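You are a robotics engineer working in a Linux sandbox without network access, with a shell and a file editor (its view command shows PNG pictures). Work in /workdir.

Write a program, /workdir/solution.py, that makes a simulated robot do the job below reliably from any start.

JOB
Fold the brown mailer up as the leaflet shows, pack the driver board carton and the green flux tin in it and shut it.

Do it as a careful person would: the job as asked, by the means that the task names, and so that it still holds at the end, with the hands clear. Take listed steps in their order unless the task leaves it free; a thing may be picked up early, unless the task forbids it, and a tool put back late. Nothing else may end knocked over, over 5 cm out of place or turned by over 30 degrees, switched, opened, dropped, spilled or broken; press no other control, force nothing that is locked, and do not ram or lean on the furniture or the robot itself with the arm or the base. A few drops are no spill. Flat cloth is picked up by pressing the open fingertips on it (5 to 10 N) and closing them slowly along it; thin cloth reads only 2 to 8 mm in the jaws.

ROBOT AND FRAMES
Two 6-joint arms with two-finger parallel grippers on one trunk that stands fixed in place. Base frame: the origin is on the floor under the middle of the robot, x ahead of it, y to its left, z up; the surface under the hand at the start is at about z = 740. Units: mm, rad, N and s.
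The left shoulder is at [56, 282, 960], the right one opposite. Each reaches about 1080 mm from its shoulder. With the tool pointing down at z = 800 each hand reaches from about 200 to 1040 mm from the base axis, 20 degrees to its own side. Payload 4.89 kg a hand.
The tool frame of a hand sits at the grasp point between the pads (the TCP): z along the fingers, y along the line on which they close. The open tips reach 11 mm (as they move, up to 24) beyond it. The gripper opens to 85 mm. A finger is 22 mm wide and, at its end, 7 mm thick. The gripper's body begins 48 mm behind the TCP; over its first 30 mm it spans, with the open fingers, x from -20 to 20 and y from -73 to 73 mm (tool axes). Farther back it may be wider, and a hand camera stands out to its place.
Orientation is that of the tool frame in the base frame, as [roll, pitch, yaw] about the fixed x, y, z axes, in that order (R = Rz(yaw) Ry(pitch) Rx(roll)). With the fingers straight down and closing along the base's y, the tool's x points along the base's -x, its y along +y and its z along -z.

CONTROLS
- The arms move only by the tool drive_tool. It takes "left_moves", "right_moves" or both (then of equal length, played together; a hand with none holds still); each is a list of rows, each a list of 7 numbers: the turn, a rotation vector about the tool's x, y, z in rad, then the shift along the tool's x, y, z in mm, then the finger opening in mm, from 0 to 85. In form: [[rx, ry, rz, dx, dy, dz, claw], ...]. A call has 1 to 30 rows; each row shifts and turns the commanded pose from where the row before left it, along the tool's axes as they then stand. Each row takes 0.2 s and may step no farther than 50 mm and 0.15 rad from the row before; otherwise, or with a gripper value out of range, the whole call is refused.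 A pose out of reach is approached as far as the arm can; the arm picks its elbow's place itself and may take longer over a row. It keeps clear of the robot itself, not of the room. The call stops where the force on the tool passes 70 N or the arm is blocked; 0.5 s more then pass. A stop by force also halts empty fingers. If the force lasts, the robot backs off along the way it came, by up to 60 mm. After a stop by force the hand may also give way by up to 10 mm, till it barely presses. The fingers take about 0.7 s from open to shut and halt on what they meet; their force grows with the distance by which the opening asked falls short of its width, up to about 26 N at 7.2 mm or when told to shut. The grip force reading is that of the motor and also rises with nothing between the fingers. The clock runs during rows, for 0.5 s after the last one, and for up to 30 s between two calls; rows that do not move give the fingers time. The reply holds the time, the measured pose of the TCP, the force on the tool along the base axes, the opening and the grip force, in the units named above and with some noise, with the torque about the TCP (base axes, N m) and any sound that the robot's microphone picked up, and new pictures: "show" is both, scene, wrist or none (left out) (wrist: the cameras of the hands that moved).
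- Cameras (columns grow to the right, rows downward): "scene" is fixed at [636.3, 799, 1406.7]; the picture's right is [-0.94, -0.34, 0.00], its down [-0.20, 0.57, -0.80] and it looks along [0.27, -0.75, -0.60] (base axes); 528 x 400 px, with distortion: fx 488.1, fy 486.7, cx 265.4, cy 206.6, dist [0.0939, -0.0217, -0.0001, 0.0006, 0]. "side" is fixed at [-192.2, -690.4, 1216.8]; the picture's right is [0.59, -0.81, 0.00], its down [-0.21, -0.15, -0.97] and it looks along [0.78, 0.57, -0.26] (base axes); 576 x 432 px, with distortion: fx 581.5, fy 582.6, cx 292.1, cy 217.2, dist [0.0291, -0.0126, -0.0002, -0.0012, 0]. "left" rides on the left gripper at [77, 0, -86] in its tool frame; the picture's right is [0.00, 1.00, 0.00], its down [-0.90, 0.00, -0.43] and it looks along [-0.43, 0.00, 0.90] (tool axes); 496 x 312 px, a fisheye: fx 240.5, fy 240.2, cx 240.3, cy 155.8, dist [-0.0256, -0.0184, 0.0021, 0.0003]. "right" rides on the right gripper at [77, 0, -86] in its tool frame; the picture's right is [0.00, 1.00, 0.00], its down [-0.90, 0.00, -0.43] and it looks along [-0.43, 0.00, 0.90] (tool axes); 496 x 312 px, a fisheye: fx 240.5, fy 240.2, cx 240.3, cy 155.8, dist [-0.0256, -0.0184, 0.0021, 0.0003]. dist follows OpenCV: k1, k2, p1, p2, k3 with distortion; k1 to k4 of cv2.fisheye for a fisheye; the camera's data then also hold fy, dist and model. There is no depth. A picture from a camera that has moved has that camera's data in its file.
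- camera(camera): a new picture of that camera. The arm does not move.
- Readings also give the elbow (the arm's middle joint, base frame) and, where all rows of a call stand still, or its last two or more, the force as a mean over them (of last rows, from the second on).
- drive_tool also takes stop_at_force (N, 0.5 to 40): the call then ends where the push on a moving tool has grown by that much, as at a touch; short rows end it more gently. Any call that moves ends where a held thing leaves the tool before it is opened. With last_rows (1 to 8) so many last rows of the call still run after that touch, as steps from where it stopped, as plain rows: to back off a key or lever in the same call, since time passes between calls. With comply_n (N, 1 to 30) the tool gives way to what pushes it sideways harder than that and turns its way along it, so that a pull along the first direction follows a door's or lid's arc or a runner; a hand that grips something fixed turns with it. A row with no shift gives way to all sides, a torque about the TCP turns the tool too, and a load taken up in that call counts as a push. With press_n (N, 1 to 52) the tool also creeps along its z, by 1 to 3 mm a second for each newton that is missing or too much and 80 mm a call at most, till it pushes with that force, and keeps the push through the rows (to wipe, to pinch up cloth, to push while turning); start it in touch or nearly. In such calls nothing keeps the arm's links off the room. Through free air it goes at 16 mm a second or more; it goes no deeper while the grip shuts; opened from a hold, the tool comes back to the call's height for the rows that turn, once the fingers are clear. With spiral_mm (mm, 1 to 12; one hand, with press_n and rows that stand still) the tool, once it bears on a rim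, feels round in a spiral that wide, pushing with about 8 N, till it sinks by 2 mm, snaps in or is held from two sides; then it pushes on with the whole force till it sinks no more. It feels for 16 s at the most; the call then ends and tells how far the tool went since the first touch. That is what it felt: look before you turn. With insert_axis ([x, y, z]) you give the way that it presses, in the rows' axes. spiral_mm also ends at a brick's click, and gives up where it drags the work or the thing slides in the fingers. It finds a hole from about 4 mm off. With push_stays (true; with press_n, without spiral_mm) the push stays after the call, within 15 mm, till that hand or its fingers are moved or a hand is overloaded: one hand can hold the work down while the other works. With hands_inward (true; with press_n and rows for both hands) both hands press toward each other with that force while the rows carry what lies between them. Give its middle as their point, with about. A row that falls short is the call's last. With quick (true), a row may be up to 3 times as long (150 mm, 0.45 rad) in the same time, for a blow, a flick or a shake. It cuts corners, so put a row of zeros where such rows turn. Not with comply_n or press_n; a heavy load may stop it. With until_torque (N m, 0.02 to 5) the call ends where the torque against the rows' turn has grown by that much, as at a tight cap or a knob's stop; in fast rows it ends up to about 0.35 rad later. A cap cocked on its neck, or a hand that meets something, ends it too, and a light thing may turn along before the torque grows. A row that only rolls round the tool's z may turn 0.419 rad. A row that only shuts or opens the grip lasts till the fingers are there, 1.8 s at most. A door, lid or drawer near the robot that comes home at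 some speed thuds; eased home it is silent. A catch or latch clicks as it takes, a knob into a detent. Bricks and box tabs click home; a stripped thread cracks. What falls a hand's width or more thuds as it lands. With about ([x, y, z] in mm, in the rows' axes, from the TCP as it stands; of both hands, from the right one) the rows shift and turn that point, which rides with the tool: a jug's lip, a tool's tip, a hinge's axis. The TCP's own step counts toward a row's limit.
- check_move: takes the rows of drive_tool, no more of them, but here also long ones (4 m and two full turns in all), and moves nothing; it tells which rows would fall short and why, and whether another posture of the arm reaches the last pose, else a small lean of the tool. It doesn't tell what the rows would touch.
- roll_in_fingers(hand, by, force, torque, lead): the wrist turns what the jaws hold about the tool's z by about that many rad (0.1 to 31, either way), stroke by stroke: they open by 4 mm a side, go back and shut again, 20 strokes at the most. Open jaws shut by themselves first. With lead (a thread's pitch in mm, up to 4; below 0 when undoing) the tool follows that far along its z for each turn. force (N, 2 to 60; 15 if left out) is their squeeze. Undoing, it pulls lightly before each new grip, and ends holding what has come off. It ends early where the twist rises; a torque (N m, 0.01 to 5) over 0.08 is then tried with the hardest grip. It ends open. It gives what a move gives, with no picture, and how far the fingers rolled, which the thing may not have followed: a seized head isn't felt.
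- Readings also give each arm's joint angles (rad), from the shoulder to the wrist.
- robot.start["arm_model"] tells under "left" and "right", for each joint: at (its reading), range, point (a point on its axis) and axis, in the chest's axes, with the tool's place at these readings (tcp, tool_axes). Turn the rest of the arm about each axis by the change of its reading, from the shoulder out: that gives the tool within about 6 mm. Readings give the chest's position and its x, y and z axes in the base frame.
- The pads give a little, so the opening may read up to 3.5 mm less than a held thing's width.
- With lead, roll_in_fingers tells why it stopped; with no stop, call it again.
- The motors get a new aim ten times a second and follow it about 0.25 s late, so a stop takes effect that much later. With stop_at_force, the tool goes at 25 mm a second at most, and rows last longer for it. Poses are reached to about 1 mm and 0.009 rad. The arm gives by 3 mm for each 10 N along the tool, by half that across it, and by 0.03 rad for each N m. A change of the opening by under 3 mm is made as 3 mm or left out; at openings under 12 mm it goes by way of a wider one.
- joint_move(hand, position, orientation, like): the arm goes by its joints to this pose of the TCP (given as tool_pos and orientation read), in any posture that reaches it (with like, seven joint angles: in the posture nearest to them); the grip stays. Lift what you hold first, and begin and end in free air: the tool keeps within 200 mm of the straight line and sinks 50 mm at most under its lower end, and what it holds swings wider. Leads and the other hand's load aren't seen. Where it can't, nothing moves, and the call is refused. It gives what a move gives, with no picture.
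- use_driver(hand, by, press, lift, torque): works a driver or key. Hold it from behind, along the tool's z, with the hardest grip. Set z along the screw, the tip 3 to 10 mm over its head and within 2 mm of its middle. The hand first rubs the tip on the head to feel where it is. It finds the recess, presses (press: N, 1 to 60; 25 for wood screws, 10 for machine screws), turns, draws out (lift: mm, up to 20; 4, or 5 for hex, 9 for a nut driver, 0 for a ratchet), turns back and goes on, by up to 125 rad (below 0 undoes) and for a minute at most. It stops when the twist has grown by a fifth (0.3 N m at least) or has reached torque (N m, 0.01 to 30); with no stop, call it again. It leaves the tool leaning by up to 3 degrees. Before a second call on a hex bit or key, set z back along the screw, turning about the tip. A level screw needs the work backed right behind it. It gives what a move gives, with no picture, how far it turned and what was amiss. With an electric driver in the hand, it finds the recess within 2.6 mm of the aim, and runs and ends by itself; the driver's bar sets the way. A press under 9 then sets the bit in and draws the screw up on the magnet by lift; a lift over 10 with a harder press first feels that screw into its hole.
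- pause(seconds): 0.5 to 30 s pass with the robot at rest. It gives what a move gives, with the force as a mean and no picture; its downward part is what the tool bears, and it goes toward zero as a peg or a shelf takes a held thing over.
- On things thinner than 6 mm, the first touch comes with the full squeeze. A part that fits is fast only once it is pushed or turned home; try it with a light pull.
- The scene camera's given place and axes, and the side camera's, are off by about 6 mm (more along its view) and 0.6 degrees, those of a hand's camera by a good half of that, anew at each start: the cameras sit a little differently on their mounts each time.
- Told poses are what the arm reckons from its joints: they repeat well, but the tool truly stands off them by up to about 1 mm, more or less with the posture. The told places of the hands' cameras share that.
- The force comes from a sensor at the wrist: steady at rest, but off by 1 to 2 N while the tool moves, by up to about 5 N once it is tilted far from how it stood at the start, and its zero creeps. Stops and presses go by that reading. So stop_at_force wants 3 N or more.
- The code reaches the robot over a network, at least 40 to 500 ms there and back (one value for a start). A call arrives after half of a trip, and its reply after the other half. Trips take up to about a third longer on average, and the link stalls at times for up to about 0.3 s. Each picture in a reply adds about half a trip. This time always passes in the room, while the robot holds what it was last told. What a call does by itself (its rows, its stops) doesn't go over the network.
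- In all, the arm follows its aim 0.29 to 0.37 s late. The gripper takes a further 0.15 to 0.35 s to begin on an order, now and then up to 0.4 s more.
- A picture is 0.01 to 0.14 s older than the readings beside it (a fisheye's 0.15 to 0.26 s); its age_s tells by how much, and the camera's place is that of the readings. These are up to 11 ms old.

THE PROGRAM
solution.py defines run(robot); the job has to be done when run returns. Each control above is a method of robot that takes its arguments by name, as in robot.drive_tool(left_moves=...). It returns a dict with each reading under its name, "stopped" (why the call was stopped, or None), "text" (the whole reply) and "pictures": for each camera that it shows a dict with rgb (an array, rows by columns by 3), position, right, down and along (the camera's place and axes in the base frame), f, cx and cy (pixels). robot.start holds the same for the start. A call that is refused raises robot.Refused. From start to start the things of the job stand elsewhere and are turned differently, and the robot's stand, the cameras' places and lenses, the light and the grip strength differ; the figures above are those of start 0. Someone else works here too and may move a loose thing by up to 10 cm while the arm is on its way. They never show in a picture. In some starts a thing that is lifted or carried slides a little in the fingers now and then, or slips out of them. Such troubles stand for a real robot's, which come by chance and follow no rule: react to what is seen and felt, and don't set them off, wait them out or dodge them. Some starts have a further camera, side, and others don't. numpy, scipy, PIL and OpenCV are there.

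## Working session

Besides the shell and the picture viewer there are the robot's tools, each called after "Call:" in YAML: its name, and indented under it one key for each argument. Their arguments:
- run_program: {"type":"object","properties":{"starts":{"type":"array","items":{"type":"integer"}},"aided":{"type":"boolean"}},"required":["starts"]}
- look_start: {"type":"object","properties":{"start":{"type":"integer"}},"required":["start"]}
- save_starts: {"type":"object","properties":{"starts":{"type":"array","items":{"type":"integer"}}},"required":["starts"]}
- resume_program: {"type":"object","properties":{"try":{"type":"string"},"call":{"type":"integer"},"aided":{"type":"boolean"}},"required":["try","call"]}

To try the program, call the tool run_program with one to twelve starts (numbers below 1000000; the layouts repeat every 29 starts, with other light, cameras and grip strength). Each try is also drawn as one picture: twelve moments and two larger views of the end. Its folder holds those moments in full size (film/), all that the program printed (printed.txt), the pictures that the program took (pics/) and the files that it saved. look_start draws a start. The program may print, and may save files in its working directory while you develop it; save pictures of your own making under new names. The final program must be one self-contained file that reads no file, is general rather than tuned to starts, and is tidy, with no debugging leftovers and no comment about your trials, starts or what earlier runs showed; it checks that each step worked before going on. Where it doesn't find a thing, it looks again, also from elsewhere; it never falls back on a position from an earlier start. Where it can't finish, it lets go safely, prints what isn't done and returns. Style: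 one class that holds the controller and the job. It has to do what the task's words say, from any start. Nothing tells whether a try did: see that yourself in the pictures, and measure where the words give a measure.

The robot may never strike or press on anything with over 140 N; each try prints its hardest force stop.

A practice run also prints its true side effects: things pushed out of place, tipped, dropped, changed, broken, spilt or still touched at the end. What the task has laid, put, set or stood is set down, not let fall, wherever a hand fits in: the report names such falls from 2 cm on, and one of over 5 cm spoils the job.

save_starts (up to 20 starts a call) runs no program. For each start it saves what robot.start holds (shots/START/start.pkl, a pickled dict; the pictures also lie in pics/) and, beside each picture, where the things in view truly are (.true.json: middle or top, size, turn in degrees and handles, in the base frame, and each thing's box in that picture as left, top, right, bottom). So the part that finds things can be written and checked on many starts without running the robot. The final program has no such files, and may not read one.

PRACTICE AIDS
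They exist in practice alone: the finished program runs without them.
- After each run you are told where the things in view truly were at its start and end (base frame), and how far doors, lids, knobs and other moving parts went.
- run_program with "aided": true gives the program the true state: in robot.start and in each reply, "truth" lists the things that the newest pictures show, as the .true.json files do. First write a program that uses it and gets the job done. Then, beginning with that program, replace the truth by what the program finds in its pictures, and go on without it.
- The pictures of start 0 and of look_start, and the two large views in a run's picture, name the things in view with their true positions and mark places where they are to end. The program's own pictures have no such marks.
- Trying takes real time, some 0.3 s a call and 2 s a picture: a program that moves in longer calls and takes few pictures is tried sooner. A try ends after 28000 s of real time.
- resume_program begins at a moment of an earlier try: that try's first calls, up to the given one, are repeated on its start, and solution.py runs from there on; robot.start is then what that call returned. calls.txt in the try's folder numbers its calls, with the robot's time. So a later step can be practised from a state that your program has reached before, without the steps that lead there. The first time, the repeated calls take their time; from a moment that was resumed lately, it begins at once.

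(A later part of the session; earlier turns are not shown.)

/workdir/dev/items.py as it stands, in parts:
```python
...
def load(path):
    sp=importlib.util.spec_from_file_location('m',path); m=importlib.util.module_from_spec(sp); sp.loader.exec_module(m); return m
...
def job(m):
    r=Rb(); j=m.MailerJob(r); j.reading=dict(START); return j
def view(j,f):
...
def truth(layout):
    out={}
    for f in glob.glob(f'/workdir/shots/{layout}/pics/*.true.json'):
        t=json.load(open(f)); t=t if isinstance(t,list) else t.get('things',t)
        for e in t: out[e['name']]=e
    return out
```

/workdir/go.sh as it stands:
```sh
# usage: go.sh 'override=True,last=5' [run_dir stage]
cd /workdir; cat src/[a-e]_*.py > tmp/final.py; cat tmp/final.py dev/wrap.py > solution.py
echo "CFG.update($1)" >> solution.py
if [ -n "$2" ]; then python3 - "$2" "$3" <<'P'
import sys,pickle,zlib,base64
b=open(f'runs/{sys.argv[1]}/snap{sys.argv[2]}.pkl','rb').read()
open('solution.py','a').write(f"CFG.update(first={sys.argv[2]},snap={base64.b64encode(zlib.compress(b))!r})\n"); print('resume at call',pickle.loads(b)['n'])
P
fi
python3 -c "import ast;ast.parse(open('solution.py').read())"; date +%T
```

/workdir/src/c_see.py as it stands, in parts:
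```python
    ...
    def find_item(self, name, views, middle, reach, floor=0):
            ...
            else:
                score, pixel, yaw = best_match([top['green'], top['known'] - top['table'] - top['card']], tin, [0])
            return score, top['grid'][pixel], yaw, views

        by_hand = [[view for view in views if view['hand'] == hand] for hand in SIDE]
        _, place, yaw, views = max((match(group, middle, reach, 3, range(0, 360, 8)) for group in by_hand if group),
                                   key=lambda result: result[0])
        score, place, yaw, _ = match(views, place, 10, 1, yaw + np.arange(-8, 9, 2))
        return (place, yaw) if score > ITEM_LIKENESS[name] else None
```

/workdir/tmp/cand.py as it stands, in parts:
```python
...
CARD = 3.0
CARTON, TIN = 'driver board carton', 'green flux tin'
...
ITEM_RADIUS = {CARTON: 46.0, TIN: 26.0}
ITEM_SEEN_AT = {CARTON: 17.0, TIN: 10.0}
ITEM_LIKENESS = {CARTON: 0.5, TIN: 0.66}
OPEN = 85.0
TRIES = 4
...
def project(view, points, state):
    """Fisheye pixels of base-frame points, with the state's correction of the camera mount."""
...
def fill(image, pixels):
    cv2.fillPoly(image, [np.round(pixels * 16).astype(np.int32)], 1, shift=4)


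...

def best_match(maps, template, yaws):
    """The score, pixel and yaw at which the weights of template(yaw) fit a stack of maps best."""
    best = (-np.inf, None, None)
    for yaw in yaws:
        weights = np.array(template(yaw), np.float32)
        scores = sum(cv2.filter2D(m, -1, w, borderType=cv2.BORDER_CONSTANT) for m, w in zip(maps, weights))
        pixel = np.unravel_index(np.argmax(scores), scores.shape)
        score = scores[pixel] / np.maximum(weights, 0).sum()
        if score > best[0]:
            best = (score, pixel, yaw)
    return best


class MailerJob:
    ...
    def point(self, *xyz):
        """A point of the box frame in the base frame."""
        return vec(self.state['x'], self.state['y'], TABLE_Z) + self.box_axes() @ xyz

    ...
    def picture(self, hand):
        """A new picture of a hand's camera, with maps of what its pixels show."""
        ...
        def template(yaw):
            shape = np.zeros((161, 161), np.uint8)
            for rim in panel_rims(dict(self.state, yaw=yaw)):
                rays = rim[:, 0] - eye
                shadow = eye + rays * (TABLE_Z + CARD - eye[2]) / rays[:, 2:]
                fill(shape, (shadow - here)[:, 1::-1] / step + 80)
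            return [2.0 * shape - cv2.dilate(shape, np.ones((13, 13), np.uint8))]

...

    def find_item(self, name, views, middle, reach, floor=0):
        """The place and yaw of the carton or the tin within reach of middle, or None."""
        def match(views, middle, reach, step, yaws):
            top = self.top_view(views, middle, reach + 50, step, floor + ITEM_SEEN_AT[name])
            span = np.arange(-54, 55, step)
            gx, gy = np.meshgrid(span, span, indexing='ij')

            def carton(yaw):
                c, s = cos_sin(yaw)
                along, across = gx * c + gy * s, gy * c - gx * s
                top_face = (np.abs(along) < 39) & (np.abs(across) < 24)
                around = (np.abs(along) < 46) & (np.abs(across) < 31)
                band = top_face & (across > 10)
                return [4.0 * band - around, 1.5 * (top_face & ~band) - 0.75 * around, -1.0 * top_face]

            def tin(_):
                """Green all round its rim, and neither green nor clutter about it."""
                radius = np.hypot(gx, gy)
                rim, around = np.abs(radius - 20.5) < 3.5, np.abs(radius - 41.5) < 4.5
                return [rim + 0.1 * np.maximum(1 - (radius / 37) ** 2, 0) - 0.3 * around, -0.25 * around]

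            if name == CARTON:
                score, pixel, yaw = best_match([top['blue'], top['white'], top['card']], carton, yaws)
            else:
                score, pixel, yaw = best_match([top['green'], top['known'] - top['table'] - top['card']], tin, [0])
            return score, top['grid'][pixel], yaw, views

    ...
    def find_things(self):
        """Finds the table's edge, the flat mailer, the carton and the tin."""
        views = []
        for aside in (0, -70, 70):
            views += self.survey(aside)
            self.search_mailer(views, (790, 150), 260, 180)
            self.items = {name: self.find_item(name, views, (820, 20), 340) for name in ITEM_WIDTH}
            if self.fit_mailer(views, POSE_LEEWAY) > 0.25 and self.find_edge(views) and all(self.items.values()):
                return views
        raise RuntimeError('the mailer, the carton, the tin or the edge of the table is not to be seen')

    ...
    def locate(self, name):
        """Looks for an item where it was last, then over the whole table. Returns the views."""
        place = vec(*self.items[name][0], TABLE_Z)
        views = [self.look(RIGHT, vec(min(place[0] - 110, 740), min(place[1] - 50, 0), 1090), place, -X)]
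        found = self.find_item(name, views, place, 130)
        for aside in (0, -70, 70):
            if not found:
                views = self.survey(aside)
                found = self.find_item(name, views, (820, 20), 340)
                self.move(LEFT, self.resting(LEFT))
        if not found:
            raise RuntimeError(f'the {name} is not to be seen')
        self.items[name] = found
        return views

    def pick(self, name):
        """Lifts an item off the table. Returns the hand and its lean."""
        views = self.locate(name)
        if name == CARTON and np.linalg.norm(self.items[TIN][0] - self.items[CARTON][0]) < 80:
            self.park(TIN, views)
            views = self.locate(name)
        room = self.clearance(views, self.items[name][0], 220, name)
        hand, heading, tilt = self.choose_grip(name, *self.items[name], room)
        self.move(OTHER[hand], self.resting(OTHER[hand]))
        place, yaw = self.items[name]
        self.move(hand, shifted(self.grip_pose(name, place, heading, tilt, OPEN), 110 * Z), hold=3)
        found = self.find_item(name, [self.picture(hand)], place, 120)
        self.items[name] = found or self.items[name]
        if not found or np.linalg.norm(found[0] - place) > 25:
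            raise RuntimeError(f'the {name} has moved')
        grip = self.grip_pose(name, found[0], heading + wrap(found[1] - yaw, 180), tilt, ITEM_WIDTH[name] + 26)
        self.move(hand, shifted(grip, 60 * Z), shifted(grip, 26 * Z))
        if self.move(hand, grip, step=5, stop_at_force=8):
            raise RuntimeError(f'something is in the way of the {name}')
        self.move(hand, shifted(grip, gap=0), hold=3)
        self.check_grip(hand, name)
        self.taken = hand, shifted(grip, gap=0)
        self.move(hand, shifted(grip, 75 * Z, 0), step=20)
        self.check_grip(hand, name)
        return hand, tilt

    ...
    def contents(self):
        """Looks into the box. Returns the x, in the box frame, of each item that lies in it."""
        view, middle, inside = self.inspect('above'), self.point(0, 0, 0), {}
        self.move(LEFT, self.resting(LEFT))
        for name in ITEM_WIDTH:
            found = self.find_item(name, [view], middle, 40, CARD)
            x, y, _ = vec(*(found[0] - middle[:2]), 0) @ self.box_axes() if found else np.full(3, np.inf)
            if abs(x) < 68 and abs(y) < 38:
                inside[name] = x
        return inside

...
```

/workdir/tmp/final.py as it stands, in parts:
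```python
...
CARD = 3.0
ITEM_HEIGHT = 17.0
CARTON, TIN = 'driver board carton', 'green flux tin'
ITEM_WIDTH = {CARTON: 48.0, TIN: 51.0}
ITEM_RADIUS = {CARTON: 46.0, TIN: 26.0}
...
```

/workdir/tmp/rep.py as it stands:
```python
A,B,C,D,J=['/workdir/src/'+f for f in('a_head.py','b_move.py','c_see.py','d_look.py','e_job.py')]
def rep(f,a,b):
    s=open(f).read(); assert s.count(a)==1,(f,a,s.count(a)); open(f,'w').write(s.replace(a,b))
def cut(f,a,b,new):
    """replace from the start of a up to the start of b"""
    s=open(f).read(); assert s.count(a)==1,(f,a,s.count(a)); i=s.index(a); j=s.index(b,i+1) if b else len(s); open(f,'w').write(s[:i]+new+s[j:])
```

```bash
cd /workdir && python3 - <<'P'
import sys; sys.path.insert(0,'tmp')
from rep import *
rep(A,"ITEM_SEEN_AT = {CARTON: 17.0, TIN: 10.0}\nITEM_LIKENESS = {CARTON: 0.5, TIN: 0.66}\n","ITEM_HEIGHT = 17.0\nWORK_AREA = (820, 20), 410\n")
rep(A,'def best_match(maps, template, yaws):\n    """The score, pixel and yaw at which the weights of template(yaw) fit a stack of maps best."""','def best_match(maps, template, yaws, allowed=True):\n    """The score, pixel and yaw at which the weights of template(yaw) fit a stack of maps best."""')
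rep(A,"        pixel = np.unravel_index(np.argmax(scores), scores.shape)","        pixel = np.unravel_index(np.argmax(np.where(allowed, scores, -np.inf)), scores.shape)")
rep(C,"def find_item(self, name, views, middle, reach, floor=0):","def find_item(self, name, views, middle, reach, likeness=0.65):")
rep(C,"""reach + 50, step, floor + ITEM_SEEN_AT[name])
""","""reach + 50, step, ITEM_HEIGHT)
            near = np.linalg.norm(top['grid'] - middle[:2], axis=2) <= reach
""")
rep(C,"""                score, pixel, yaw = best_match([top['blue'], top['white'], top['card']], carton, yaws)
            else:
                score, pixel, yaw = best_match([top['green'], top['known'] - top['table'] - top['card']], tin, [0])
""","""                score, pixel, yaw = best_match([top['blue'], top['white'], top['card']], carton, yaws, near)
            else:
                clutter = top['known'] - top['table'] - top['card']
                score, pixel, yaw = best_match([top['green'], clutter], tin, [0], near)
""")
rep(C,"if score > ITEM_LIKENESS[name] else None","if score > likeness else None")
rep(D,"self.find_item(name, views, (820, 20), 340)","self.find_item(name, views, *WORK_AREA)")
rep(J,"self.find_item(name, views, (820, 20), 340)","self.find_item(name, views, *WORK_AREA)")
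rep(J,"self.find_item(name, [view], middle, 40, CARD)","self.find_item(name, [view], middle, 80, likeness=0.4)")
rep(J,"found = self.find_item(name, views, place, 130)","found = self.find_item(name, views, place, 150)")
rep(J,"found = self.find_item(name, [self.picture(hand)], place, 120)","found = self.find_item(name, [self.picture(hand)], place, 150)")
P
cat src/[a-e]_*.py > tmp/cand.py
sed -i 's/return (place, yaw) if score > likeness else None/return place, yaw, score/' tmp/cand.py
cat > tmp/t6.py <<'P'
import sys; sys.path.insert(0,'/workdir/dev')
from items import *
from multiprocessing import Pool
m=load('/workdir/tmp/cand.py')
T,Cn='green flux tin','driver board carton'
NAMES=[T] if sys.argv[1]=='tin' else [Cn]; HS=[float(x) for x in sys.argv[2:]]
def one(f):
    cv2.setNumThreads(1); out=[]
    j=job(m); grp=[]
    for r in pickle.load(open(f,'rb')):
        kind=next((k for k in('survey','locate','contents','pick') if k in r['by'][:4]),None)
        if not kind: continue
        j.state=r['state']; j.table_tint=r['tint']; j.reading.update(r['o']); j.robot.reply={'pictures':{r['cam']:r['pic']}}
        v=j.picture(r['cam']); views=[v]
        if kind=='survey':
            grp.append(v)
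            if len(grp)<4: continue
            views,grp=grp,[]
        for name in NAMES:
          for ver in HS:
            m.ITEM_HEIGHT=ver
            if name not in r['parts']: continue
            c=np.array(r['parts'][name]['centre']); box=np.linalg.norm(c[:2]-j.point(0,0,0)[:2])<70 and r['tag'].startswith('pack')
            if kind=='contents':
                p,y,s=j.find_item(name,views,j.point(0,0,0),80)
                out.append((ver,name,'in box' if box else 'FALSE box',s,np.linalg.norm(p-c[:2]) if box else 0,f[14:-8])); continue
            if not box:
                px=m.project(v,c[None,None],j.state)[0,0]
                if kind=='pick' and np.linalg.norm(px-(240,110))>45: continue
                if kind=='locate' and np.linalg.norm(px-(240,100))>45: continue
                p,y,s=j.find_item(name,views,*(m.WORK_AREA if kind=='survey' else (c,150)))
                out.append((ver,name,kind,s,np.linalg.norm(p-c[:2]),f[14:-8]))
            hid=[]
            for w in views:
                w=dict(w); a=np.linspace(0,6.28,20); rad=52 if name==Cn else 36
                pts=np.concatenate([np.column_stack([c[0]+rad*np.cos(a),c[1]+rad*np.sin(a),a*0+z]) for z in(740,760)])
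                mask=np.zeros(w['known'].shape,np.uint8); m.fill(mask,cv2.convexHull(m.project(w,pts,j.state).astype(np.float32)))
                for k in('green','white','blue','card'): w[k]=w[k]*(1-mask)
                w['table']=np.where(mask,w['known'],w['table']); hid.append(w)
            p,y,s=j.find_item(name,hid,*(m.WORK_AREA if kind=='survey' else (c,230)))
            out.append((ver,name,'FALSE '+kind,s,0,f[14:-8]+str(p)))
    return out
with Pool(2) as p: R=sum(p.map(one,sorted(glob.glob('/workdir/runs/04[58]_*/rec.pkl')+glob.glob('/workdir/runs/050_*/rec.pkl'))),[])
for key in sorted({r[:3] for r in R}):
    a=[r for r in R if r[:3]==key]; s=np.array([r[3] for r in a]); e=np.array([r[4] for r in a])
    if 'FALSE' in key[2]: w=max(a,key=lambda r:r[3]); print(key[0],key[2],len(a),'max',np.sort(s)[-3:].round(2),w[5])
    else: w=min(a,key=lambda r:r[3]); print(key[0],key[2],len(a),'min',np.sort(s)[:3].round(2),'err med/top',np.median(e).round(1),np.sort(e)[-3:].round(1),w[5])
P
time timeout 570 python3 tmp/t6.py tin 12 14.5 17
```

```text
12.0 FALSE box 91 max [0. 0. 0.] 048_start12
12.0 FALSE locate 75 max [0.48 0.48 0.48] 050_start13[ 946. -336.]
12.0 FALSE pick 45 max [0.5  0.53 0.54] 050_start9[ 955. -191.]
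12.0 FALSE survey 63 max [0.55 0.55 0.55] 050_start13[ 954. -342.]
12.0 in box 29 min [0.91 0.92 0.93] err med/top 2.2 [3.4 3.5 4.5] 048_start12
12.0 locate 75 min [0.83 0.87 0.88] err med/top 1.0 [4.5 5.  6.7] 048_start19
12.0 pick 45 min [0.83 0.89 0.9 ] err med/top 2.8 [6.3 6.3 6.4] 048_start19
12.0 survey 63 min [0.76 0.79 0.79] err med/top 5.1 [ 9.4 10.  16.1] 048_start19
14.5 FALSE box 91 max [0. 0. 0.] 048_start12
14.5 FALSE locate 75 max [0.48 0.48 0.48] 050_start17[ 942. -233.]
14.5 FALSE pick 45 max [0.5  0.53 0.54] 050_start9[ 953. -190.]
14.5 FALSE survey 63 max [0.54 0.55 0.55] 050_start13[ 952. -340.]
14.5 in box 29 min [0.91 0.92 0.93] err med/top 1.6 [3.  3.1 3.1] 048_start12
14.5 locate 75 min [0.83 0.87 0.88] err med/top 1.0 [4.5 5.  6.4] 048_start19
14.5 pick 45 min [0.82 0.88 0.89] err med/top 1.4 [5.  5.4 5.4] 048_start19
14.5 survey 63 min [0.76 0.79 0.79] err med/top 5.8 [11. 11. 18.] 048_start19
17.0 FALSE box 91 max [0. 0. 0.] 048_start16
17.0 FALSE locate 75 max [0.47 0.47 0.47] 048_start12[ 943. -297.]
17.0 FALSE pick 45 max [0.49 0.52 0.53] 050_start9[ 951. -188.]
17.0 FALSE survey 63 max [0.54 0.54 0.55] 050_start13[ 950. -339.]
17.0 in box 29 min [0.9  0.91 0.92] err med/top 1.4 [2.8 3.1 3.3] 048_start12
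17.0 locate 75 min [0.83 0.87 0.87] err med/top 2.0 [5.8 6.4 7.1] 048_start19
17.0 pick 45 min [0.81 0.87 0.88] err med/top 2.0 [5.1 5.8 6.3] 048_start19
17.0 survey 63 min [0.75 0.79 0.79] err med/top 5.8 [14.3 14.3 21.4] 048_start19
real	1m24.169s
user	2m30.253s
sys	0m8.661s
```

```bash
cd /workdir && time timeout 575 python3 tmp/t6.py carton 15 17
```

```text
real	9m35.034s
user	0m1.188s
sys	0m0.199s
```

```bash
cd /workdir && pkill -f t6.py; cat tmp/t1.py; ls runs/058_start3030/pics | grep png | tr '\n' ' '; cat runs/058_start3030/printed.txt
```

```text
import sys; sys.path.insert(0,'/workdir/dev')
from items import *
m=load('/workdir/tmp/final_v3.py'); j=job(m)
d='/workdir/runs/058_start3030/pics/'
F=[f for f in sorted(glob.glob(d+'*.png')) if '000_' not in f]
V={f[len(d):-4]:view(j,f) for f in F[:4]+[d+n+'.png' for n in('254_right','291_right','294_right','297_right','307_right','311_right')]}
rows=[]
for n in [k for k in V if 'right' in k]:
    r=[]
    for c in ((998,-37),(895,-245)):
        top=j.top_view([V[n]],c,60,1,17)
        span=np.arange(-54,55); gx,gy=np.meshgrid(span,span); rad=np.hypot(gx,gy)
        s,px,_=m.best_match([top['green']],lambda _:[2.0*(rad<25.5)-(rad<38)],[0]); print(n,c,round(s,2),top['grid'][px],end=' | ')
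        grid=np.dstack([top['grid'],np.full(top['green'].shape,757.)])
        rgb=m.sample(V[n]['rgb'],m.project(V[n],grid,j.state))[:,:,::-1]
        r+=[rgb,(np.dstack([top['white'],top['green'],top['known']*.4])*255).astype(np.uint8)]
    print(); rows.append(np.vstack(r))
cv2.imwrite('/workdir/tmp/m3.png',cv2.resize(np.hstack(rows),None,fx=1.3,fy=1.3))
000_left.png 000_right.png 000_scene.png 000_side.png 002_left.png 003_right.png 006_left.png 007_right.png 010_right.png 014_right.png 027_left.png 028_right.png 030_left.png 031_right.png 034_left.png 042_left.png 050_left.png 053_left.png 055_left.png 058_left.png 062_right.png 064_right.png 073_left.png 091_left.png 104_left.png 115_left.png 123_left.png 137_right.png 163_left.png 176_left.png 192_left.png 200_left.png 206_left.png 220_right.png 227_left.png 231_right.png 233_right.png 236_right.png 248_left.png 251_left.png 254_right.png 256_left.png 257_right.png 259_left.png 260_right.png 264_right.png 266_left.png 267_right.png 269_left.png 270_right.png 274_right.png 285_left.png 288_left.png 291_right.png 293_left.png 294_right.png 296_left.png 297_right.png 301_right.png 303_left.png 304_right.png 306_left.png 307_right.png 311_right.png 322_left.png 325_left.png 328_right.png 330_left.png 331_right.png 333_left.png 334_right.png 337_right.png 340_left.png 341_right.png 343_left.png 344_right.png 348_right.png 358_left.png 362_left.png 365_right.png 367_left.png 368_right.png 370_left.png 371_right.png 374_right.png 376_left.png 377_right.png 379_left.png 380_right.png 384_right.png Trying again, as the green flux tin is not in the fingers.
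Trying again, as the green flux tin is not in the fingers.
Trying again, as the green flux tin is not in the fingers.
Stopped, as the green flux tin is not in the fingers. Not done: pack the green flux tin, shut the lid.
```

```bash
cd /workdir && cat tmp/ends.py; ls runs/058_start3040; python3 tmp/ends.py 058
```

```text
import cv2,glob,sys,numpy as np
ims=[]
for d in sorted(glob.glob(f'/workdir/runs/{sys.argv[1]}_*')):
    p=sorted(glob.glob(d+'/pics/*left.png'))[-1]; a=cv2.imread(p)[::-1,::-1][70:260,130:380].copy()
    a=cv2.resize(a,None,fx=1.3,fy=1.3,interpolation=cv2.INTER_CUBIC); cv2.putText(a,d.split('start')[-1],(4,16),0,0.55,(0,255,255),1); ims.append(a)
ims+=[ims[0]*0]*(-len(ims)%4)
cv2.imwrite('/workdir/tmp/m.png',np.vstack([np.hstack(ims[i:i+4]) for i in range(0,len(ims),4)]))
calls.txt
film
film.png
pics
printed.txt
solution.py
```

View /workdir/tmp/m.png

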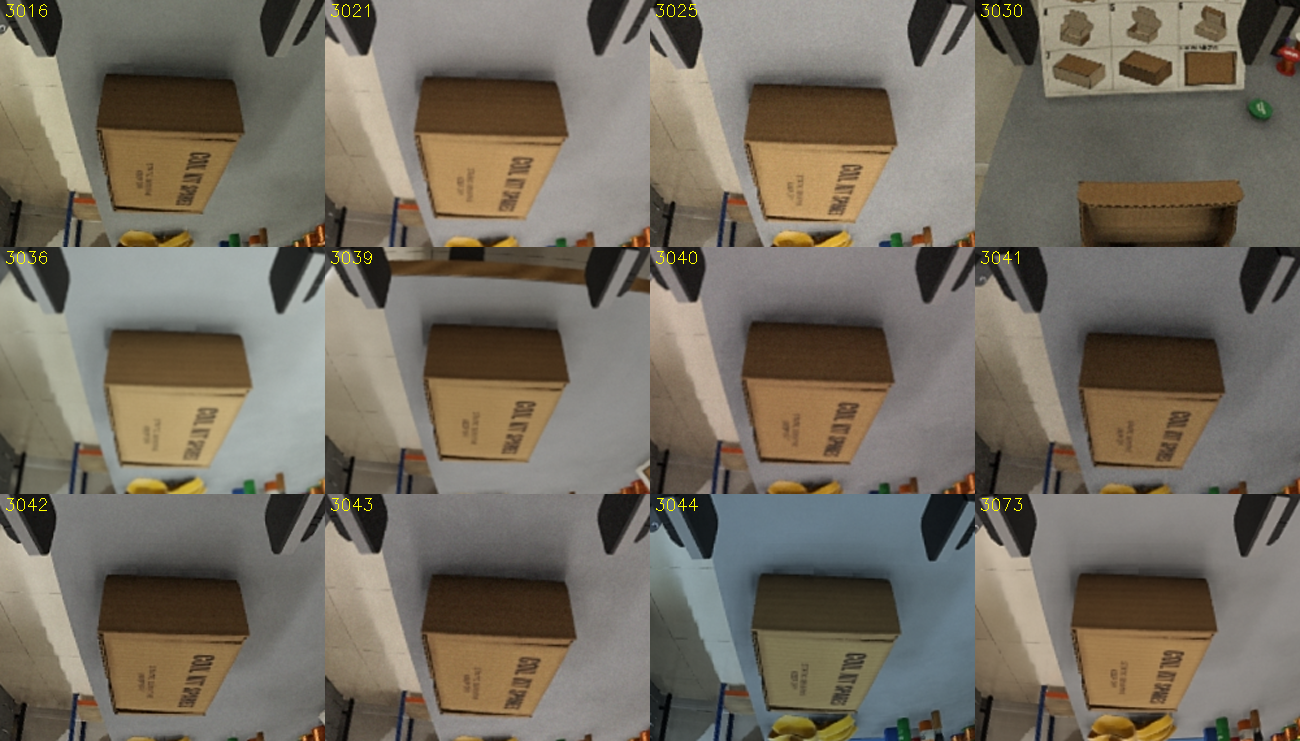

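```bash
cd /workdir && cat > tmp/t7.py <<'P'
import sys; sys.path.insert(0,'/workdir/dev')
from items import *
m=load('/workdir/tmp/cand.py'); j=job(m)
d='/workdir/runs/058_start3030/pics/'
F=[f for f in sorted(glob.glob(d+'*.png')) if '000_' not in f]
V=[view(j,f) for f in F[:4]]
T='green flux tin'
print('survey',j.find_item(T,V,*m.WORK_AREA))
for n in ('254_right','291_right','294_right','297_right','307_right','311_right'):
    v=view(j,d+n+'.png'); print(n,j.find_item(T,[v],(998,-37),60),j.find_item(T,[v],(895,-245),60))
for a in (('256_left','257_right','259_left','260_right'),('293_left','294_right','296_left','297_right')):
    print(a[0],j.find_item(T,[view(j,d+n+'.png') for n in a],*m.WORK_AREA))
print(truth(3030%29)[T])
P
python3 tmp/t7.py
```

```text
survey (array([996., -39.]), 0, np.float32(0.9753819))
254_right (array([997., -41.]), 0, np.float32(0.971886)) (array([ 897., -232.]), 0, np.float32(0.29077283))
291_right (array([997., -42.]), 0, np.float32(0.972259)) (array([ 895., -236.]), 0, np.float32(0.28892896))
294_right (array([987., -41.]), 0, np.float32(0.6168528)) (array([ 885., -251.]), 0, np.float32(0.49210963))
297_right (array([996., -39.]), 0, np.float32(0.9747695)) (array([ 892., -237.]), 0, np.float32(0.49208528))
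307_right (array([996., -39.]), 0, np.float32(0.97483754)) (array([ 892., -237.]), 0, np.float32(0.48894402))
311_right (array([1007.,   18.]), 0, np.float32(0.0)) (array([ 876., -248.]), 0, np.float32(0.38097492))
256_left (array([990., -32.]), 0, np.float32(0.97469))
293_left (array([996., -39.]), 0, np.float32(0.97544694))
{'name': 'green flux tin', 'centre': [998.0, -37.0, 748.0], 'size': [51.0, 51.0, 17.0], 'yaw': 173.0, 'tilt': 0, 'foot_top_z': [740.0, 757.0]}
```

```bash
cd /workdir && ./go.sh 'tol=3' && cp tmp/final.py solution.py && cp tmp/final.py tmp/final_v4.py && awk 'length>120' solution.py | wc -l && grep -nE "open\(|pickle|truth|imwrite|ITEM_SEEN_AT|ITEM_LIKENESS" solution.py; python3 -m pyflakes solution.py 2>&1 | head; diff tmp/final_v3.py solution.py; python3 -c "print([(n,n%29) for n in (4016,4030,4026,4002,4007,4011,4015,4021,4019,4014,4005,4024)])"
```

```text
22:18:15
0
python3.13: No module named pyflakes
22d21
< ITEM_HEIGHT = 17.0
25a25,26
> ITEM_HEIGHT = 17.0
> WORK_AREA = (820, 20), 410
217c218
< def best_match(maps, template, yaws):
---
> def best_match(maps, template, yaws, allowed=True):
223c224
<         pixel = np.unravel_index(np.argmax(scores), scores.shape)
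---
>         pixel = np.unravel_index(np.argmax(np.where(allowed, scores, -np.inf)), scores.shape)
521c522
<     def find_item(self, name, views, middle, reach, height=ITEM_HEIGHT):
---
>     def find_item(self, name, views, middle, reach, likeness=0.65):
524c525,526
<             top = self.top_view(views, middle, reach + 50, step, height)
---
>             top = self.top_view(views, middle, reach + 50, step, ITEM_HEIGHT)
>             near = np.linalg.norm(top['grid'] - middle[:2], axis=2) <= reach
536a539
>                 """Green all round its rim, and neither green nor clutter about it."""
538c541,542
<                 return [2.0 * (radius < 25.5) - (radius < 38)]
---
>                 rim, around = np.abs(radius - 20.5) < 3.5, np.abs(radius - 41.5) < 4.5
>                 return [rim + 0.1 * np.maximum(1 - (radius / 37) ** 2, 0) - 0.3 * around, -0.25 * around]
541c545
<                 score, pixel, yaw = best_match([top['blue'], top['white'], top['card']], carton, yaws)
---
>                 score, pixel, yaw = best_match([top['blue'], top['white'], top['card']], carton, yaws, near)
543c547,548
<                 score, pixel, yaw = best_match([top['green']], tin, [0])
---
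>                 clutter = top['known'] - top['table'] - top['card']
>                 score, pixel, yaw = best_match([top['green'], clutter], tin, [0], near)
550c555
<         return (place, yaw) if score > 0.5 else None
---
>         return (place, yaw) if score > likeness else None
579c584
<             self.items = {name: self.find_item(name, views, (820, 20), 340) for name in ITEM_WIDTH}
---
>             self.items = {name: self.find_item(name, views, *WORK_AREA) for name in ITEM_WIDTH}
696c701
<         found = self.find_item(name, views, place, 130)
---
>         found = self.find_item(name, views, place, 150)
700c705
<                 found = self.find_item(name, views, (820, 20), 340)
---
>                 found = self.find_item(name, views, *WORK_AREA)
718c723
<         found = self.find_item(name, [self.picture(hand)], place, 120)
---
>         found = self.find_item(name, [self.picture(hand)], place, 150)
800c805
<             found = self.find_item(name, [view], middle, 40, CARD + ITEM_HEIGHT)
---
>             found = self.find_item(name, [view], middle, 80, likeness=0.4)
[(4016, 14), (4030, 28), (4026, 24), (4002, 0), (4007, 5), (4011, 9), (4015, 13), (4021, 19), (4019, 17), (4014, 12), (4005, 3), (4024, 22)]
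```

Call:
run_program:
  starts: [4016,4030,4026,4002,4007,4011,4015,4021,4019,4014,4005,4024]

```text
start 4016: the program ran to its end; ended at 735 s after 258 calls; force stops 0; side effects: none; picture: runs/059_start4016/film.png
truly, at the start (base frame, mm): brown mailer middle [718.0, 197.0, 741.0], turned -62.0 degrees; driver board carton middle [714.0, -55.0, 748.0], turned 136.0 degrees; brown mailer inside top [722.0, 199.0, 743.0], turned -62.0 degrees; green flux tin middle [998.0, -37.0, 748.0], turned 173.0 degrees; brown mailer left inner wall middle [632.0, 362.0, 741.0], turned to 0.0 degrees (shut 90.0, open 0.0); brown mailer left wall top middle [646.0, 334.0, 741.0], turned to 0.0 degrees (shut 90.0, open 0.0); duster middle [699.0, -276.0, 757.0], its own corners [[765.0, -186.0, 741.0], [799.0, -281.0, 746.0], [630.0, -288.0, 749.0], [645.0, -199.0, 741.0]], 25% lying open; brown mailer left back ear middle [739.0, 337.0, 741.0], turned to 0.0 degrees (shut 90.0, open 0.0); brown mailer left outer wall middle [661.0, 305.0, 741.0], turned to -0.0 degrees (shut 90.0, open 0.0); brown mailer left lid wing middle [821.0, 367.0, 741.0], turned to 0.0 degrees (shut 90.0, open 0.0); brown mailer left front ear middle [590.0, 259.0, 741.0], turned to -0.0 degrees (shut 90.0, open 0.0); brown mailer back wall middle [794.0, 236.0, 741.0], turned to -0.0 degrees (shut 90.0, open 0.0); brown mailer right front ear middle [697.0, 56.0, 741.0], turned to -0.0 degrees (shut 90.0, open 0.0); brown mailer lid middle [868.0, 275.0, 741.0], turned to -0.0 degrees (shut 90.0, open 0.0); brown mailer front wall middle [643.0, 157.0, 741.0], turned to 0.0 degrees (shut 90.0, open 0.0); brown mailer tuck flap middle [939.0, 312.0, 741.0], turned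 to -0.0 degrees (shut 90.0, open 0.0)
truly, at the end (base frame, mm): brown mailer middle [684.0, 185.0, 741.0], turned -90.0 degrees; driver board carton middle [683.0, 221.0, 751.0], turned 180.0 degrees; brown mailer inside top [688.0, 185.0, 743.0], turned -90.0 degrees; green flux tin middle [687.0, 150.0, 751.0], turned 166.0 degrees; brown mailer left wall top middle [684.0, 275.0, 799.0], turned to 92.2 degrees (shut 90.0, open 0.0); brown mailer right wall top middle [685.0, 95.0, 799.0], turned to 91.4 degrees (shut 90.0, open 0.0); brown mailer left front ear middle [652.0, 275.0, 770.0], turned to 89.5 degrees (shut 90.0, open 0.0); brown mailer right front ear middle [653.0, 95.0, 770.0], turned to 89.5 degrees (shut 90.0, open 0.0); brown mailer left outer wall middle [684.0, 279.0, 771.0], turned to 89.5 degrees (shut 90.0, open 0.0); brown mailer left lid wing middle [684.0, 264.0, 776.0], turned to 97.9 degrees (shut 90.0, open 0.0); brown mailer left inner wall middle [684.0, 272.0, 771.0], turned to 87.1 degrees (shut 90.0, open 0.0); brown mailer right outer wall middle [685.0, 92.0, 771.0], turned to 89.5 degrees (shut 90.0, open 0.0); brown mailer right inner wall middle [685.0, 99.0, 771.0], turned to 87.9 degrees (shut 90.0, open 0.0); brown mailer right lid wing middle [685.0, 107.0, 776.0], turned to 99.3 degrees (shut 90.0, open 0.0); brown mailer left back ear middle [715.0, 276.0, 769.0], turned to 89.5 degrees (shut 90.0, open 0.0); brown mailer right back ear middle [716.0, 95.0, 769.0], turned to 89.5 degrees (shut 90.0, open 0.0)
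truly, parts that move: brown mailer left inner wall turns from 90 (shut) to 0 (open) degrees: 0 at the start, 0 to 108.9 on the way, 87.1 at the end; brown mailer left wall top turns from 90 (shut) to 0 (open) degrees: 0 at the start, 0 to 99 on the way, 92.2 at the end; brown mailer left back ear turns from 90 (shut) to 0 (open) degrees: 0 at the start, -45.7 to 154.7 on the way, 89.5 at the end; brown mailer left outer wall turns from 90 (shut) to 0 (open) degrees: -0 at the start, -0 to 90.3 on the way, 89.5 at the end; brown mailer left lid wing turns from 90 (shut) to 0 (open) degrees: 0 at the start, 0 to 169 on the way, 97.9 at the end; brown mailer left front ear turns from 90 (shut) to 0 (open) degrees: -0 at the start, -47.3 to 154.5 on the way, 89.5 at the end; brown mailer back wall turns from 90 (shut) to 0 (open) degrees: -0 at the start, -0.8 to 153.2 on the way, 91.3 at the end; brown mailer right front ear turns from 90 (shut) to 0 (open) degrees: -0 at the start, -47.3 to 152.4 on the way, 89.5 at the end
The mailer is folded, packed and shut.

start 4030: the program ran to its end; ended at 818 s after 297 calls; force stops 0; side effects: none; picture: runs/059_start4030/film.png
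truly, at the start (base frame, mm): brown mailer middle [731.0, 261.0, 741.0], turned 62.0 degrees; driver board carton middle [952.0, -17.0, 748.0], turned -98.0 degrees; brown mailer inside top [728.0, 263.0, 743.0], turned 62.0 degrees; green flux tin middle [628.0, -53.0, 748.0], turned 155.0 degrees; duster middle [699.0, -176.0, 757.0], its own corners [[765.0, -86.0, 741.0], [799.0, -181.0, 746.0], [630.0, -188.0, 749.0], [645.0, -99.0, 741.0]], 25% lying open; brown mailer lid middle [582.0, 341.0, 741.0], turned to -0.0 degrees (shut 90.0, open 0.0); brown mailer left inner wall middle [644.0, 97.0, 741.0], turned to 0.0 degrees (shut 90.0, open 0.0); brown mailer back wall middle [656.0, 302.0, 741.0], turned to -0.0 degrees (shut 90.0, open 0.0); brown mailer left lid wing middle [533.0, 250.0, 741.0], turned to 0.0 degrees (shut 90.0, open 0.0); brown mailer tuck flap middle [511.0, 379.0, 741.0], turned to -0.0 degrees (shut 90.0, open 0.0); brown mailer right lid wing middle [630.0, 433.0, 741.0], turned to 0.0 degrees (shut 90.0, open 0.0); brown mailer left back ear middle [603.0, 200.0, 741.0], turned to 0.0 degrees (shut 90.0, open 0.0); brown mailer left wall top middle [659.0, 125.0, 741.0], turned to 0.0 degrees (shut 90.0, open 0.0); brown mailer right back ear middle [711.0, 402.0, 741.0], turned to 0.0 degrees (shut 90.0, open 0.0); brown mailer left outer wall middle [674.0, 153.0, 741.0], turned to -0.0 degrees (shut 90.0, open 0.0); green wax stick middle [890.0, -140.0, 775.0], turned -90.0 degrees
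truly, at the end (base frame, mm): brown mailer middle [685.0, 186.0, 741.0], turned -90.0 degrees; driver board carton middle [685.0, 224.0, 751.0], turned 179.0 degrees; brown mailer inside top [689.0, 186.0, 743.0], turned -90.0 degrees; green flux tin middle [685.0, 152.0, 751.0], turned 41.0 degrees; brown mailer right wall top middle [686.0, 96.0, 799.0], turned to 91.3 degrees (shut 90.0, open 0.0); brown mailer left wall top middle [685.0, 276.0, 799.0], turned to 92.0 degrees (shut 90.0, open 0.0); brown mailer right front ear middle [654.0, 95.0, 770.0], turned to 89.5 degrees (shut 90.0, open 0.0); brown mailer left front ear middle [653.0, 276.0, 770.0], turned to 89.5 degrees (shut 90.0, open 0.0); brown mailer right outer wall middle [686.0, 92.0, 771.0], turned to 89.5 degrees (shut 90.0, open 0.0); brown mailer left outer wall middle [685.0, 279.0, 771.0], turned to 89.5 degrees (shut 90.0, open 0.0); brown mailer right inner wall middle [686.0, 99.0, 771.0], turned to 88.0 degrees (shut 90.0, open 0.0); brown mailer right lid wing middle [686.0, 107.0, 776.0], turned to 99.7 degrees (shut 90.0, open 0.0); brown mailer left lid wing middle [685.0, 265.0, 776.0], turned to 98.3 degrees (shut 90.0, open 0.0); brown mailer left inner wall middle [685.0, 272.0, 771.0], turned to 87.3 degrees (shut 90.0, open 0.0); brown mailer right back ear middle [717.0, 96.0, 769.0], turned to 89.5 degrees (shut 90.0, open 0.0); brown mailer left back ear middle [716.0, 276.0, 769.0], turned to 89.5 degrees (shut 90.0, open 0.0)
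truly, parts that move: brown mailer lid turns from 90 (shut) to 0 (open) degrees: -0 at the start, -7.9 to 91.1 on the way, 91.1 at the end; brown mailer left inner wall turns from 90 (shut) to 0 (open) degrees: 0 at the start, 0 to 108.5 on the way, 87.3 at the end; brown mailer back wall turns from 90 (shut) to 0 (open) degrees: -0 at the start, -0.8 to 152.5 on the way, 91.3 at the end; brown mailer left lid wing turns from 90 (shut) to 0 (open) degrees: 0 at the start, 0 to 170 on the way, 98.3 at the end; brown mailer tuck flap turns from 90 (shut) to 0 (open) degrees: -0 at the start, -0 to 115.5 on the way, 88.5 at the end; brown mailer right lid wing turns from 90 (shut) to 0 (open) degrees: 0 at the start, 0 to 172 on the way, 99.7 at the end; brown mailer left back ear turns from 90 (shut) to 0 (open) degrees: 0 at the start, -43.4 to 154.6 on the way, 89.5 at the end; brown mailer left wall top turns from 90 (shut) to 0 (open) degrees: 0 at the start, 0 to 99.1 on the way, 92 at the end
The mailer is folded, packed and shut.

start 4026: the program ran to its end; ended at 696 s after 275 calls; force stops 0; side effects: none; picture: runs/059_start4026/film.png
truly, at the start (base frame, mm): brown mailer middle [794.0, 308.0, 741.0], turned -180.0 degrees; driver board carton middle [660.0, 24.0, 748.0], turned 26.0 degrees; brown mailer inside top [794.0, 304.0, 743.0], turned -180.0 degrees; green flux tin middle [767.0, -57.0, 748.0], turned -32.0 degrees; brown mailer right inner wall middle [608.0, 306.0, 741.0], turned to -0.0 degrees (shut 90.0, open 0.0); brown mailer right wall top middle [640.0, 307.0, 741.0], turned to -0.0 degrees (shut 90.0, open 0.0); brown mailer right front ear middle [679.0, 391.0, 741.0], turned to -0.0 degrees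 (shut 90.0, open 0.0); brown mailer right outer wall middle [672.0, 307.0, 741.0], turned to -0.0 degrees (shut 90.0, open 0.0); brown mailer right back ear middle [680.0, 223.0, 741.0], turned to 0.0 degrees (shut 90.0, open 0.0); brown mailer front wall middle [794.0, 393.0, 741.0], turned to 0.0 degrees (shut 90.0, open 0.0); duster middle [699.0, -276.0, 757.0], its own corners [[765.0, -186.0, 741.0], [799.0, -281.0, 746.0], [630.0, -288.0, 749.0], [645.0, -199.0, 741.0]], 25% lying open; brown mailer right lid wing middle [692.0, 136.0, 741.0], turned to 0.0 degrees (shut 90.0, open 0.0); brown mailer back wall middle [795.0, 222.0, 741.0], turned to -0.0 degrees (shut 90.0, open 0.0); brown mailer lid middle [795.0, 138.0, 741.0], turned to -0.0 degrees (shut 90.0, open 0.0)
truly, at the end (base frame, mm): brown mailer middle [685.0, 184.0, 741.0], turned -90.0 degrees; driver board carton middle [685.0, 221.0, 751.0], turned -1.0 degrees; brown mailer inside top [689.0, 184.0, 743.0], turned -90.0 degrees; green flux tin middle [685.0, 149.0, 751.0], turned -66.0 degrees; brown mailer right wall top middle [685.0, 94.0, 799.0], turned to 91.5 degrees (shut 90.0, open 0.0); brown mailer left wall top middle [685.0, 275.0, 800.0], turned to 88.7 degrees (shut 90.0, open 0.0); brown mailer right front ear middle [653.0, 94.0, 770.0], turned to 89.5 degrees (shut 90.0, open 0.0); brown mailer left front ear middle [653.0, 274.0, 770.0], turned to 89.5 degrees (shut 90.0, open 0.0); brown mailer right outer wall middle [685.0, 91.0, 771.0], turned to 89.5 degrees (shut 90.0, open 0.0); brown mailer left outer wall middle [685.0, 278.0, 771.0], turned to 89.5 degrees (shut 90.0, open 0.0); brown mailer right lid wing middle [685.0, 105.0, 776.0], turned to 96.8 degrees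 (shut 90.0, open 0.0); brown mailer right inner wall middle [685.0, 98.0, 771.0], turned to 87.8 degrees (shut 90.0, open 0.0); brown mailer left lid wing middle [685.0, 264.0, 776.0], turned to 96.2 degrees (shut 90.0, open 0.0); brown mailer left inner wall middle [685.0, 271.0, 771.0], turned to 90.5 degrees (shut 90.0, open 0.0); brown mailer right back ear middle [716.0, 94.0, 769.0], turned to 89.5 degrees (shut 90.0, open 0.0); brown mailer left back ear middle [716.0, 274.0, 769.0], turned to 89.5 degrees (shut 90.0, open 0.0)
truly, parts that move: brown mailer right inner wall turns from 90 (shut) to 0 (open) degrees: -0 at the start, -0 to 108.7 on the way, 87.8 at the end; brown mailer right wall top turns from 90 (shut) to 0 (open) degrees: -0 at the start, -1.4 to 98.6 on the way, 91.5 at the end; brown mailer right front ear turns from 90 (shut) to 0 (open) degrees: -0 at the start, -45.3 to 156.1 on the way, 89.5 at the end; brown mailer right outer wall turns from 90 (shut) to 0 (open) degrees: -0 at the start, -0.1 to 90.4 on the way, 89.5 at the end; brown mailer right back ear turns from 90 (shut) to 0 (open) degrees: 0 at the start, -41 to 150.7 on the way, 89.5 at the end; brown mailer front wall turns from 90 (shut) to 0 (open) degrees: 0 at the start, -2.3 to 151.2 on the way, 89.1 at the end; brown mailer right lid wing turns from 90 (shut) to 0 (open) degrees: 0 at the start, 0 to 170.2 on the way, 96.8 at the end; brown mailer back wall turns from 90 (shut) to 0 (open) degrees: -0 at the start, -0.8 to 151.9 on the way, 91.3 at the end
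The mailer is folded, packed and shut.

start 4002: the program ran to its end; ended at 662 s after 257 calls; force stops 0; side effects: none; picture: runs/059_start4002/film.png
truly, at the start (base frame, mm): brown mailer middle [824.0, 223.0, 741.0], turned 135.0 degrees; driver board carton middle [660.0, -75.0, 748.0], turned 8.0 degrees; brown mailer inside top [821.0, 220.0, 743.0], turned 135.0 degrees; green flux tin middle [816.0, -208.0, 748.0], turned -89.0 degrees; brown mailer right inner wall middle [691.0, 354.0, 741.0], turned to 0.0 degrees (shut 90.0, open 0.0); brown mailer right back ear middle [683.0, 244.0, 741.0], turned to 0.0 degrees (shut 90.0, open 0.0); brown mailer right wall top middle [714.0, 332.0, 741.0], turned to 0.0 degrees (shut 90.0, open 0.0); brown mailer right lid wing middle [630.0, 174.0, 741.0], turned to 0.0 degrees (shut 90.0, open 0.0); brown mailer right outer wall middle [737.0, 309.0, 741.0], turned to -0.0 degrees (shut 90.0, open 0.0); brown mailer right front ear middle [801.0, 363.0, 741.0], turned to -0.0 degrees (shut 90.0, open 0.0); brown mailer back wall middle [763.0, 162.0, 741.0], turned to -0.0 degrees (shut 90.0, open 0.0); brown mailer lid middle [704.0, 102.0, 741.0], turned to -0.0 degrees (shut 90.0, open 0.0); brown mailer tuck flap middle [648.0, 45.0, 741.0], turned to -0.0 degrees (shut 90.0, open 0.0); brown mailer front wall middle [884.0, 283.0, 741.0], turned to 0.0 degrees (shut 90.0, open 0.0)
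truly, at the end (base frame, mm): brown mailer middle [687.0, 186.0, 741.0], turned -90.0 degrees; driver board carton middle [684.0, 224.0, 751.0], turned 0.0 degrees; brown mailer inside top [691.0, 186.0, 743.0], turned -90.0 degrees; green flux tin middle [684.0, 151.0, 751.0], turned -102.0 degrees; brown mailer left wall top middle [687.0, 276.0, 799.0], turned to 91.1 degrees (shut 90.0, open 0.0); brown mailer right wall top middle [686.0, 95.0, 799.0], turned to 91.4 degrees (shut 90.0, open 0.0); brown mailer left front ear middle [655.0, 276.0, 770.0], turned to 89.5 degrees (shut 90.0, open 0.0); brown mailer right front ear middle [654.0, 96.0, 770.0], turned to 89.5 degrees (shut 90.0, open 0.0); brown mailer left outer wall middle [687.0, 279.0, 771.0], turned to 89.5 degrees (shut 90.0, open 0.0); brown mailer right outer wall middle [686.0, 92.0, 771.0], turned to 89.5 degrees (shut 90.0, open 0.0); brown mailer left lid wing middle [687.0, 265.0, 776.0], turned to 95.8 degrees (shut 90.0, open 0.0); brown mailer left inner wall middle [687.0, 272.0, 771.0], turned to 88.2 degrees (shut 90.0, open 0.0); brown mailer right inner wall middle [686.0, 99.0, 771.0], turned to 87.9 degrees (shut 90.0, open 0.0); brown mailer right lid wing middle [687.0, 107.0, 776.0], turned to 97.9 degrees (shut 90.0, open 0.0); brown mailer left back ear middle [718.0, 276.0, 769.0], turned to 89.5 degrees (shut 90.0, open 0.0); brown mailer right back ear middle [717.0, 95.0, 769.0], turned to 89.5 degrees (shut 90.0, open 0.0)
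truly, parts that move: brown mailer right inner wall turns from 90 (shut) to 0 (open) degrees: 0 at the start, 0 to 107.2 on the way, 87.9 at the end; brown mailer right back ear turns from 90 (shut) to 0 (open) degrees: 0 at the start, -54.8 to 150.6 on the way, 89.5 at the end; brown mailer right wall top turns from 90 (shut) to 0 (open) degrees: 0 at the start, -1.3 to 98.9 on the way, 91.4 at the end; brown mailer right lid wing turns from 90 (shut) to 0 (open) degrees: 0 at the start, 0 to 170.3 on the way, 97.9 at the end; brown mailer right outer wall turns from 90 (shut) to 0 (open) degrees: -0 at the start, -0.1 to 90.4 on the way, 89.5 at the end; brown mailer right front ear turns from 90 (shut) to 0 (open) degrees: -0 at the start, -52.8 to 156.1 on the way, 89.5 at the end; brown mailer back wall turns from 90 (shut) to 0 (open) degrees: -0 at the start, -0.7 to 155.8 on the way, 91.3 at the end; brown mailer lid turns from 90 (shut) to 0 (open) degrees: -0 at the start, -7.3 to 91.1 on the way, 91.1 at the end
The mailer is folded, packed and shut.

start 4007: the program ran to its end; ended at 580 s after 219 calls; force stops 0; side effects: none; picture: runs/059_start4007/film.png
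truly, at the start (base frame, mm): brown mailer middle [707.0, 183.0, 741.0], turned -65.0 degrees; driver board carton middle [731.0, -139.0, 748.0], turned 86.0 degrees; brown mailer inside top [710.0, 184.0, 743.0], turned -65.0 degrees; green flux tin middle [947.0, -32.0, 748.0], turned 142.0 degrees; duster middle [699.0, -276.0, 757.0], its own corners [[765.0, -186.0, 741.0], [799.0, -281.0, 746.0], [630.0, -288.0, 749.0], [645.0, -199.0, 741.0]], 25% lying open; brown mailer right front ear middle [678.0, 43.0, 741.0], turned to -0.0 degrees (shut 90.0, open 0.0); brown mailer left inner wall middle [629.0, 352.0, 741.0], turned to 0.0 degrees (shut 90.0, open 0.0); brown mailer left wall top middle [642.0, 323.0, 741.0], turned to 0.0 degrees (shut 90.0, open 0.0); brown mailer left back ear middle [735.0, 322.0, 741.0], turned to 0.0 degrees (shut 90.0, open 0.0); brown mailer left outer wall middle [656.0, 294.0, 741.0], turned to -0.0 degrees (shut 90.0, open 0.0); brown mailer left lid wing middle [818.0, 347.0, 741.0], turned to 0.0 degrees (shut 90.0, open 0.0); brown mailer left front ear middle [582.0, 252.0, 741.0], turned to -0.0 degrees (shut 90.0, open 0.0); brown mailer right inner wall middle [784.0, 13.0, 741.0], turned to 0.0 degrees (shut 90.0, open 0.0); brown mailer right wall top middle [771.0, 42.0, 741.0], turned to 0.0 degrees (shut 90.0, open 0.0); brown mailer front wall middle [629.0, 147.0, 741.0], turned to 0.0 degrees (shut 90.0, open 0.0); brown mailer right outer wall middle [758.0, 71.0, 741.0], turned to -0.0 degrees (shut 90.0, open 0.0)
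truly, at the end (base frame, mm): brown mailer middle [684.0, 187.0, 741.0], turned -90.0 degrees; driver board carton middle [682.0, 225.0, 751.0], turned 0.0 degrees; brown mailer inside top [688.0, 187.0, 743.0], turned -90.0 degrees; green flux tin middle [685.0, 153.0, 751.0], turned 111.0 degrees; brown mailer left wall top middle [684.0, 278.0, 799.0], turned to 92.1 degrees (shut 90.0, open 0.0); brown mailer right wall top middle [684.0, 97.0, 799.0], turned to 91.3 degrees (shut 90.0, open 0.0); brown mailer left front ear middle [652.0, 277.0, 770.0], turned to 89.5 degrees (shut 90.0, open 0.0); brown mailer right front ear middle [652.0, 97.0, 770.0], turned to 89.5 degrees (shut 90.0, open 0.0); brown mailer left outer wall middle [684.0, 281.0, 771.0], turned to 89.5 degrees (shut 90.0, open 0.0); brown mailer right outer wall middle [684.0, 94.0, 771.0], turned to 89.5 degrees (shut 90.0, open 0.0); brown mailer left lid wing middle [684.0, 267.0, 776.0], turned to 95.1 degrees (shut 90.0, open 0.0); brown mailer left inner wall middle [684.0, 274.0, 771.0], turned to 87.2 degrees (shut 90.0, open 0.0); brown mailer right lid wing middle [685.0, 108.0, 776.0], turned to 96.3 degrees (shut 90.0, open 0.0); brown mailer right inner wall middle [684.0, 101.0, 771.0], turned to 88.0 degrees (shut 90.0, open 0.0); brown mailer left back ear middle [715.0, 277.0, 769.0], turned to 89.5 degrees (shut 90.0, open 0.0); brown mailer right back ear middle [715.0, 97.0, 769.0], turned to 89.5 degrees (shut 90.0, open 0.0)
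truly, parts that move: brown mailer right front ear turns from 90 (shut) to 0 (open) degrees: -0 at the start, -46.5 to 155.2 on the way, 89.5 at the end; brown mailer left inner wall turns from 90 (shut) to 0 (open) degrees: 0 at the start, 0 to 109.1 on the way, 87.2 at the end; brown mailer left wall top turns from 90 (shut) to 0 (open) degrees: 0 at the start, 0 to 99 on the way, 92.1 at the end; brown mailer left back ear turns from 90 (shut) to 0 (open) degrees: 0 at the start, -50.2 to 155.2 on the way, 89.5 at the end; brown mailer left outer wall turns from 90 (shut) to 0 (open) degrees: -0 at the start, -0 to 90.3 on the way, 89.5 at the end; brown mailer left lid wing turns from 90 (shut) to 0 (open) degrees: 0 at the start, 0 to 165.7 on the way, 95.1 at the end; brown mailer left front ear turns from 90 (shut) to 0 (open) degrees: -0 at the start, -46.5 to 156.2 on the way, 89.5 at the end; brown mailer right inner wall turns from 90 (shut) to 0 (open) degrees: 0 at the start, 0 to 108.3 on the way, 88 at the end
The mailer is folded, packed and shut.

start 4011: the program ran to its end; ended at 646 s after 262 calls; force stops 1, the hardest at 70 N; side effects: none; picture: runs/059_start4011/film.png
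truly, at the start (base frame, mm): brown mailer middle [754.0, 293.0, 741.0], turned -96.0 degrees; driver board carton middle [935.0, 95.0, 748.0], turned 23.0 degrees; brown mailer inside top [758.0, 293.0, 743.0], turned -96.0 degrees; green flux tin middle [1008.0, -11.0, 748.0], turned 32.0 degrees; duster middle [749.0, -226.0, 757.0], its own corners [[815.0, -136.0, 741.0], [849.0, -231.0, 746.0], [680.0, -238.0, 749.0], [695.0, -149.0, 741.0]], 25% lying open; brown mailer left front ear middle [683.0, 417.0, 741.0], turned to -0.0 degrees (shut 90.0, open 0.0); brown mailer front wall middle [669.0, 303.0, 741.0], turned to 0.0 degrees (shut 90.0, open 0.0); brown mailer right inner wall middle [734.0, 108.0, 741.0], turned to 0.0 degrees (shut 90.0, open 0.0); brown mailer right front ear middle [658.0, 188.0, 741.0], turned to -0.0 degrees (shut 90.0, open 0.0); brown mailer right wall top middle [738.0, 140.0, 741.0], turned to 0.0 degrees (shut 90.0, open 0.0); brown mailer left outer wall middle [767.0, 415.0, 741.0], turned to -0.0 degrees (shut 90.0, open 0.0); brown mailer left wall top middle [771.0, 447.0, 741.0], turned to 0.0 degrees (shut 90.0, open 0.0); brown mailer right outer wall middle [741.0, 172.0, 741.0], turned to -0.0 degrees (shut 90.0, open 0.0); brown mailer left inner wall middle [774.0, 479.0, 741.0], turned to 0.0 degrees (shut 90.0, open 0.0)
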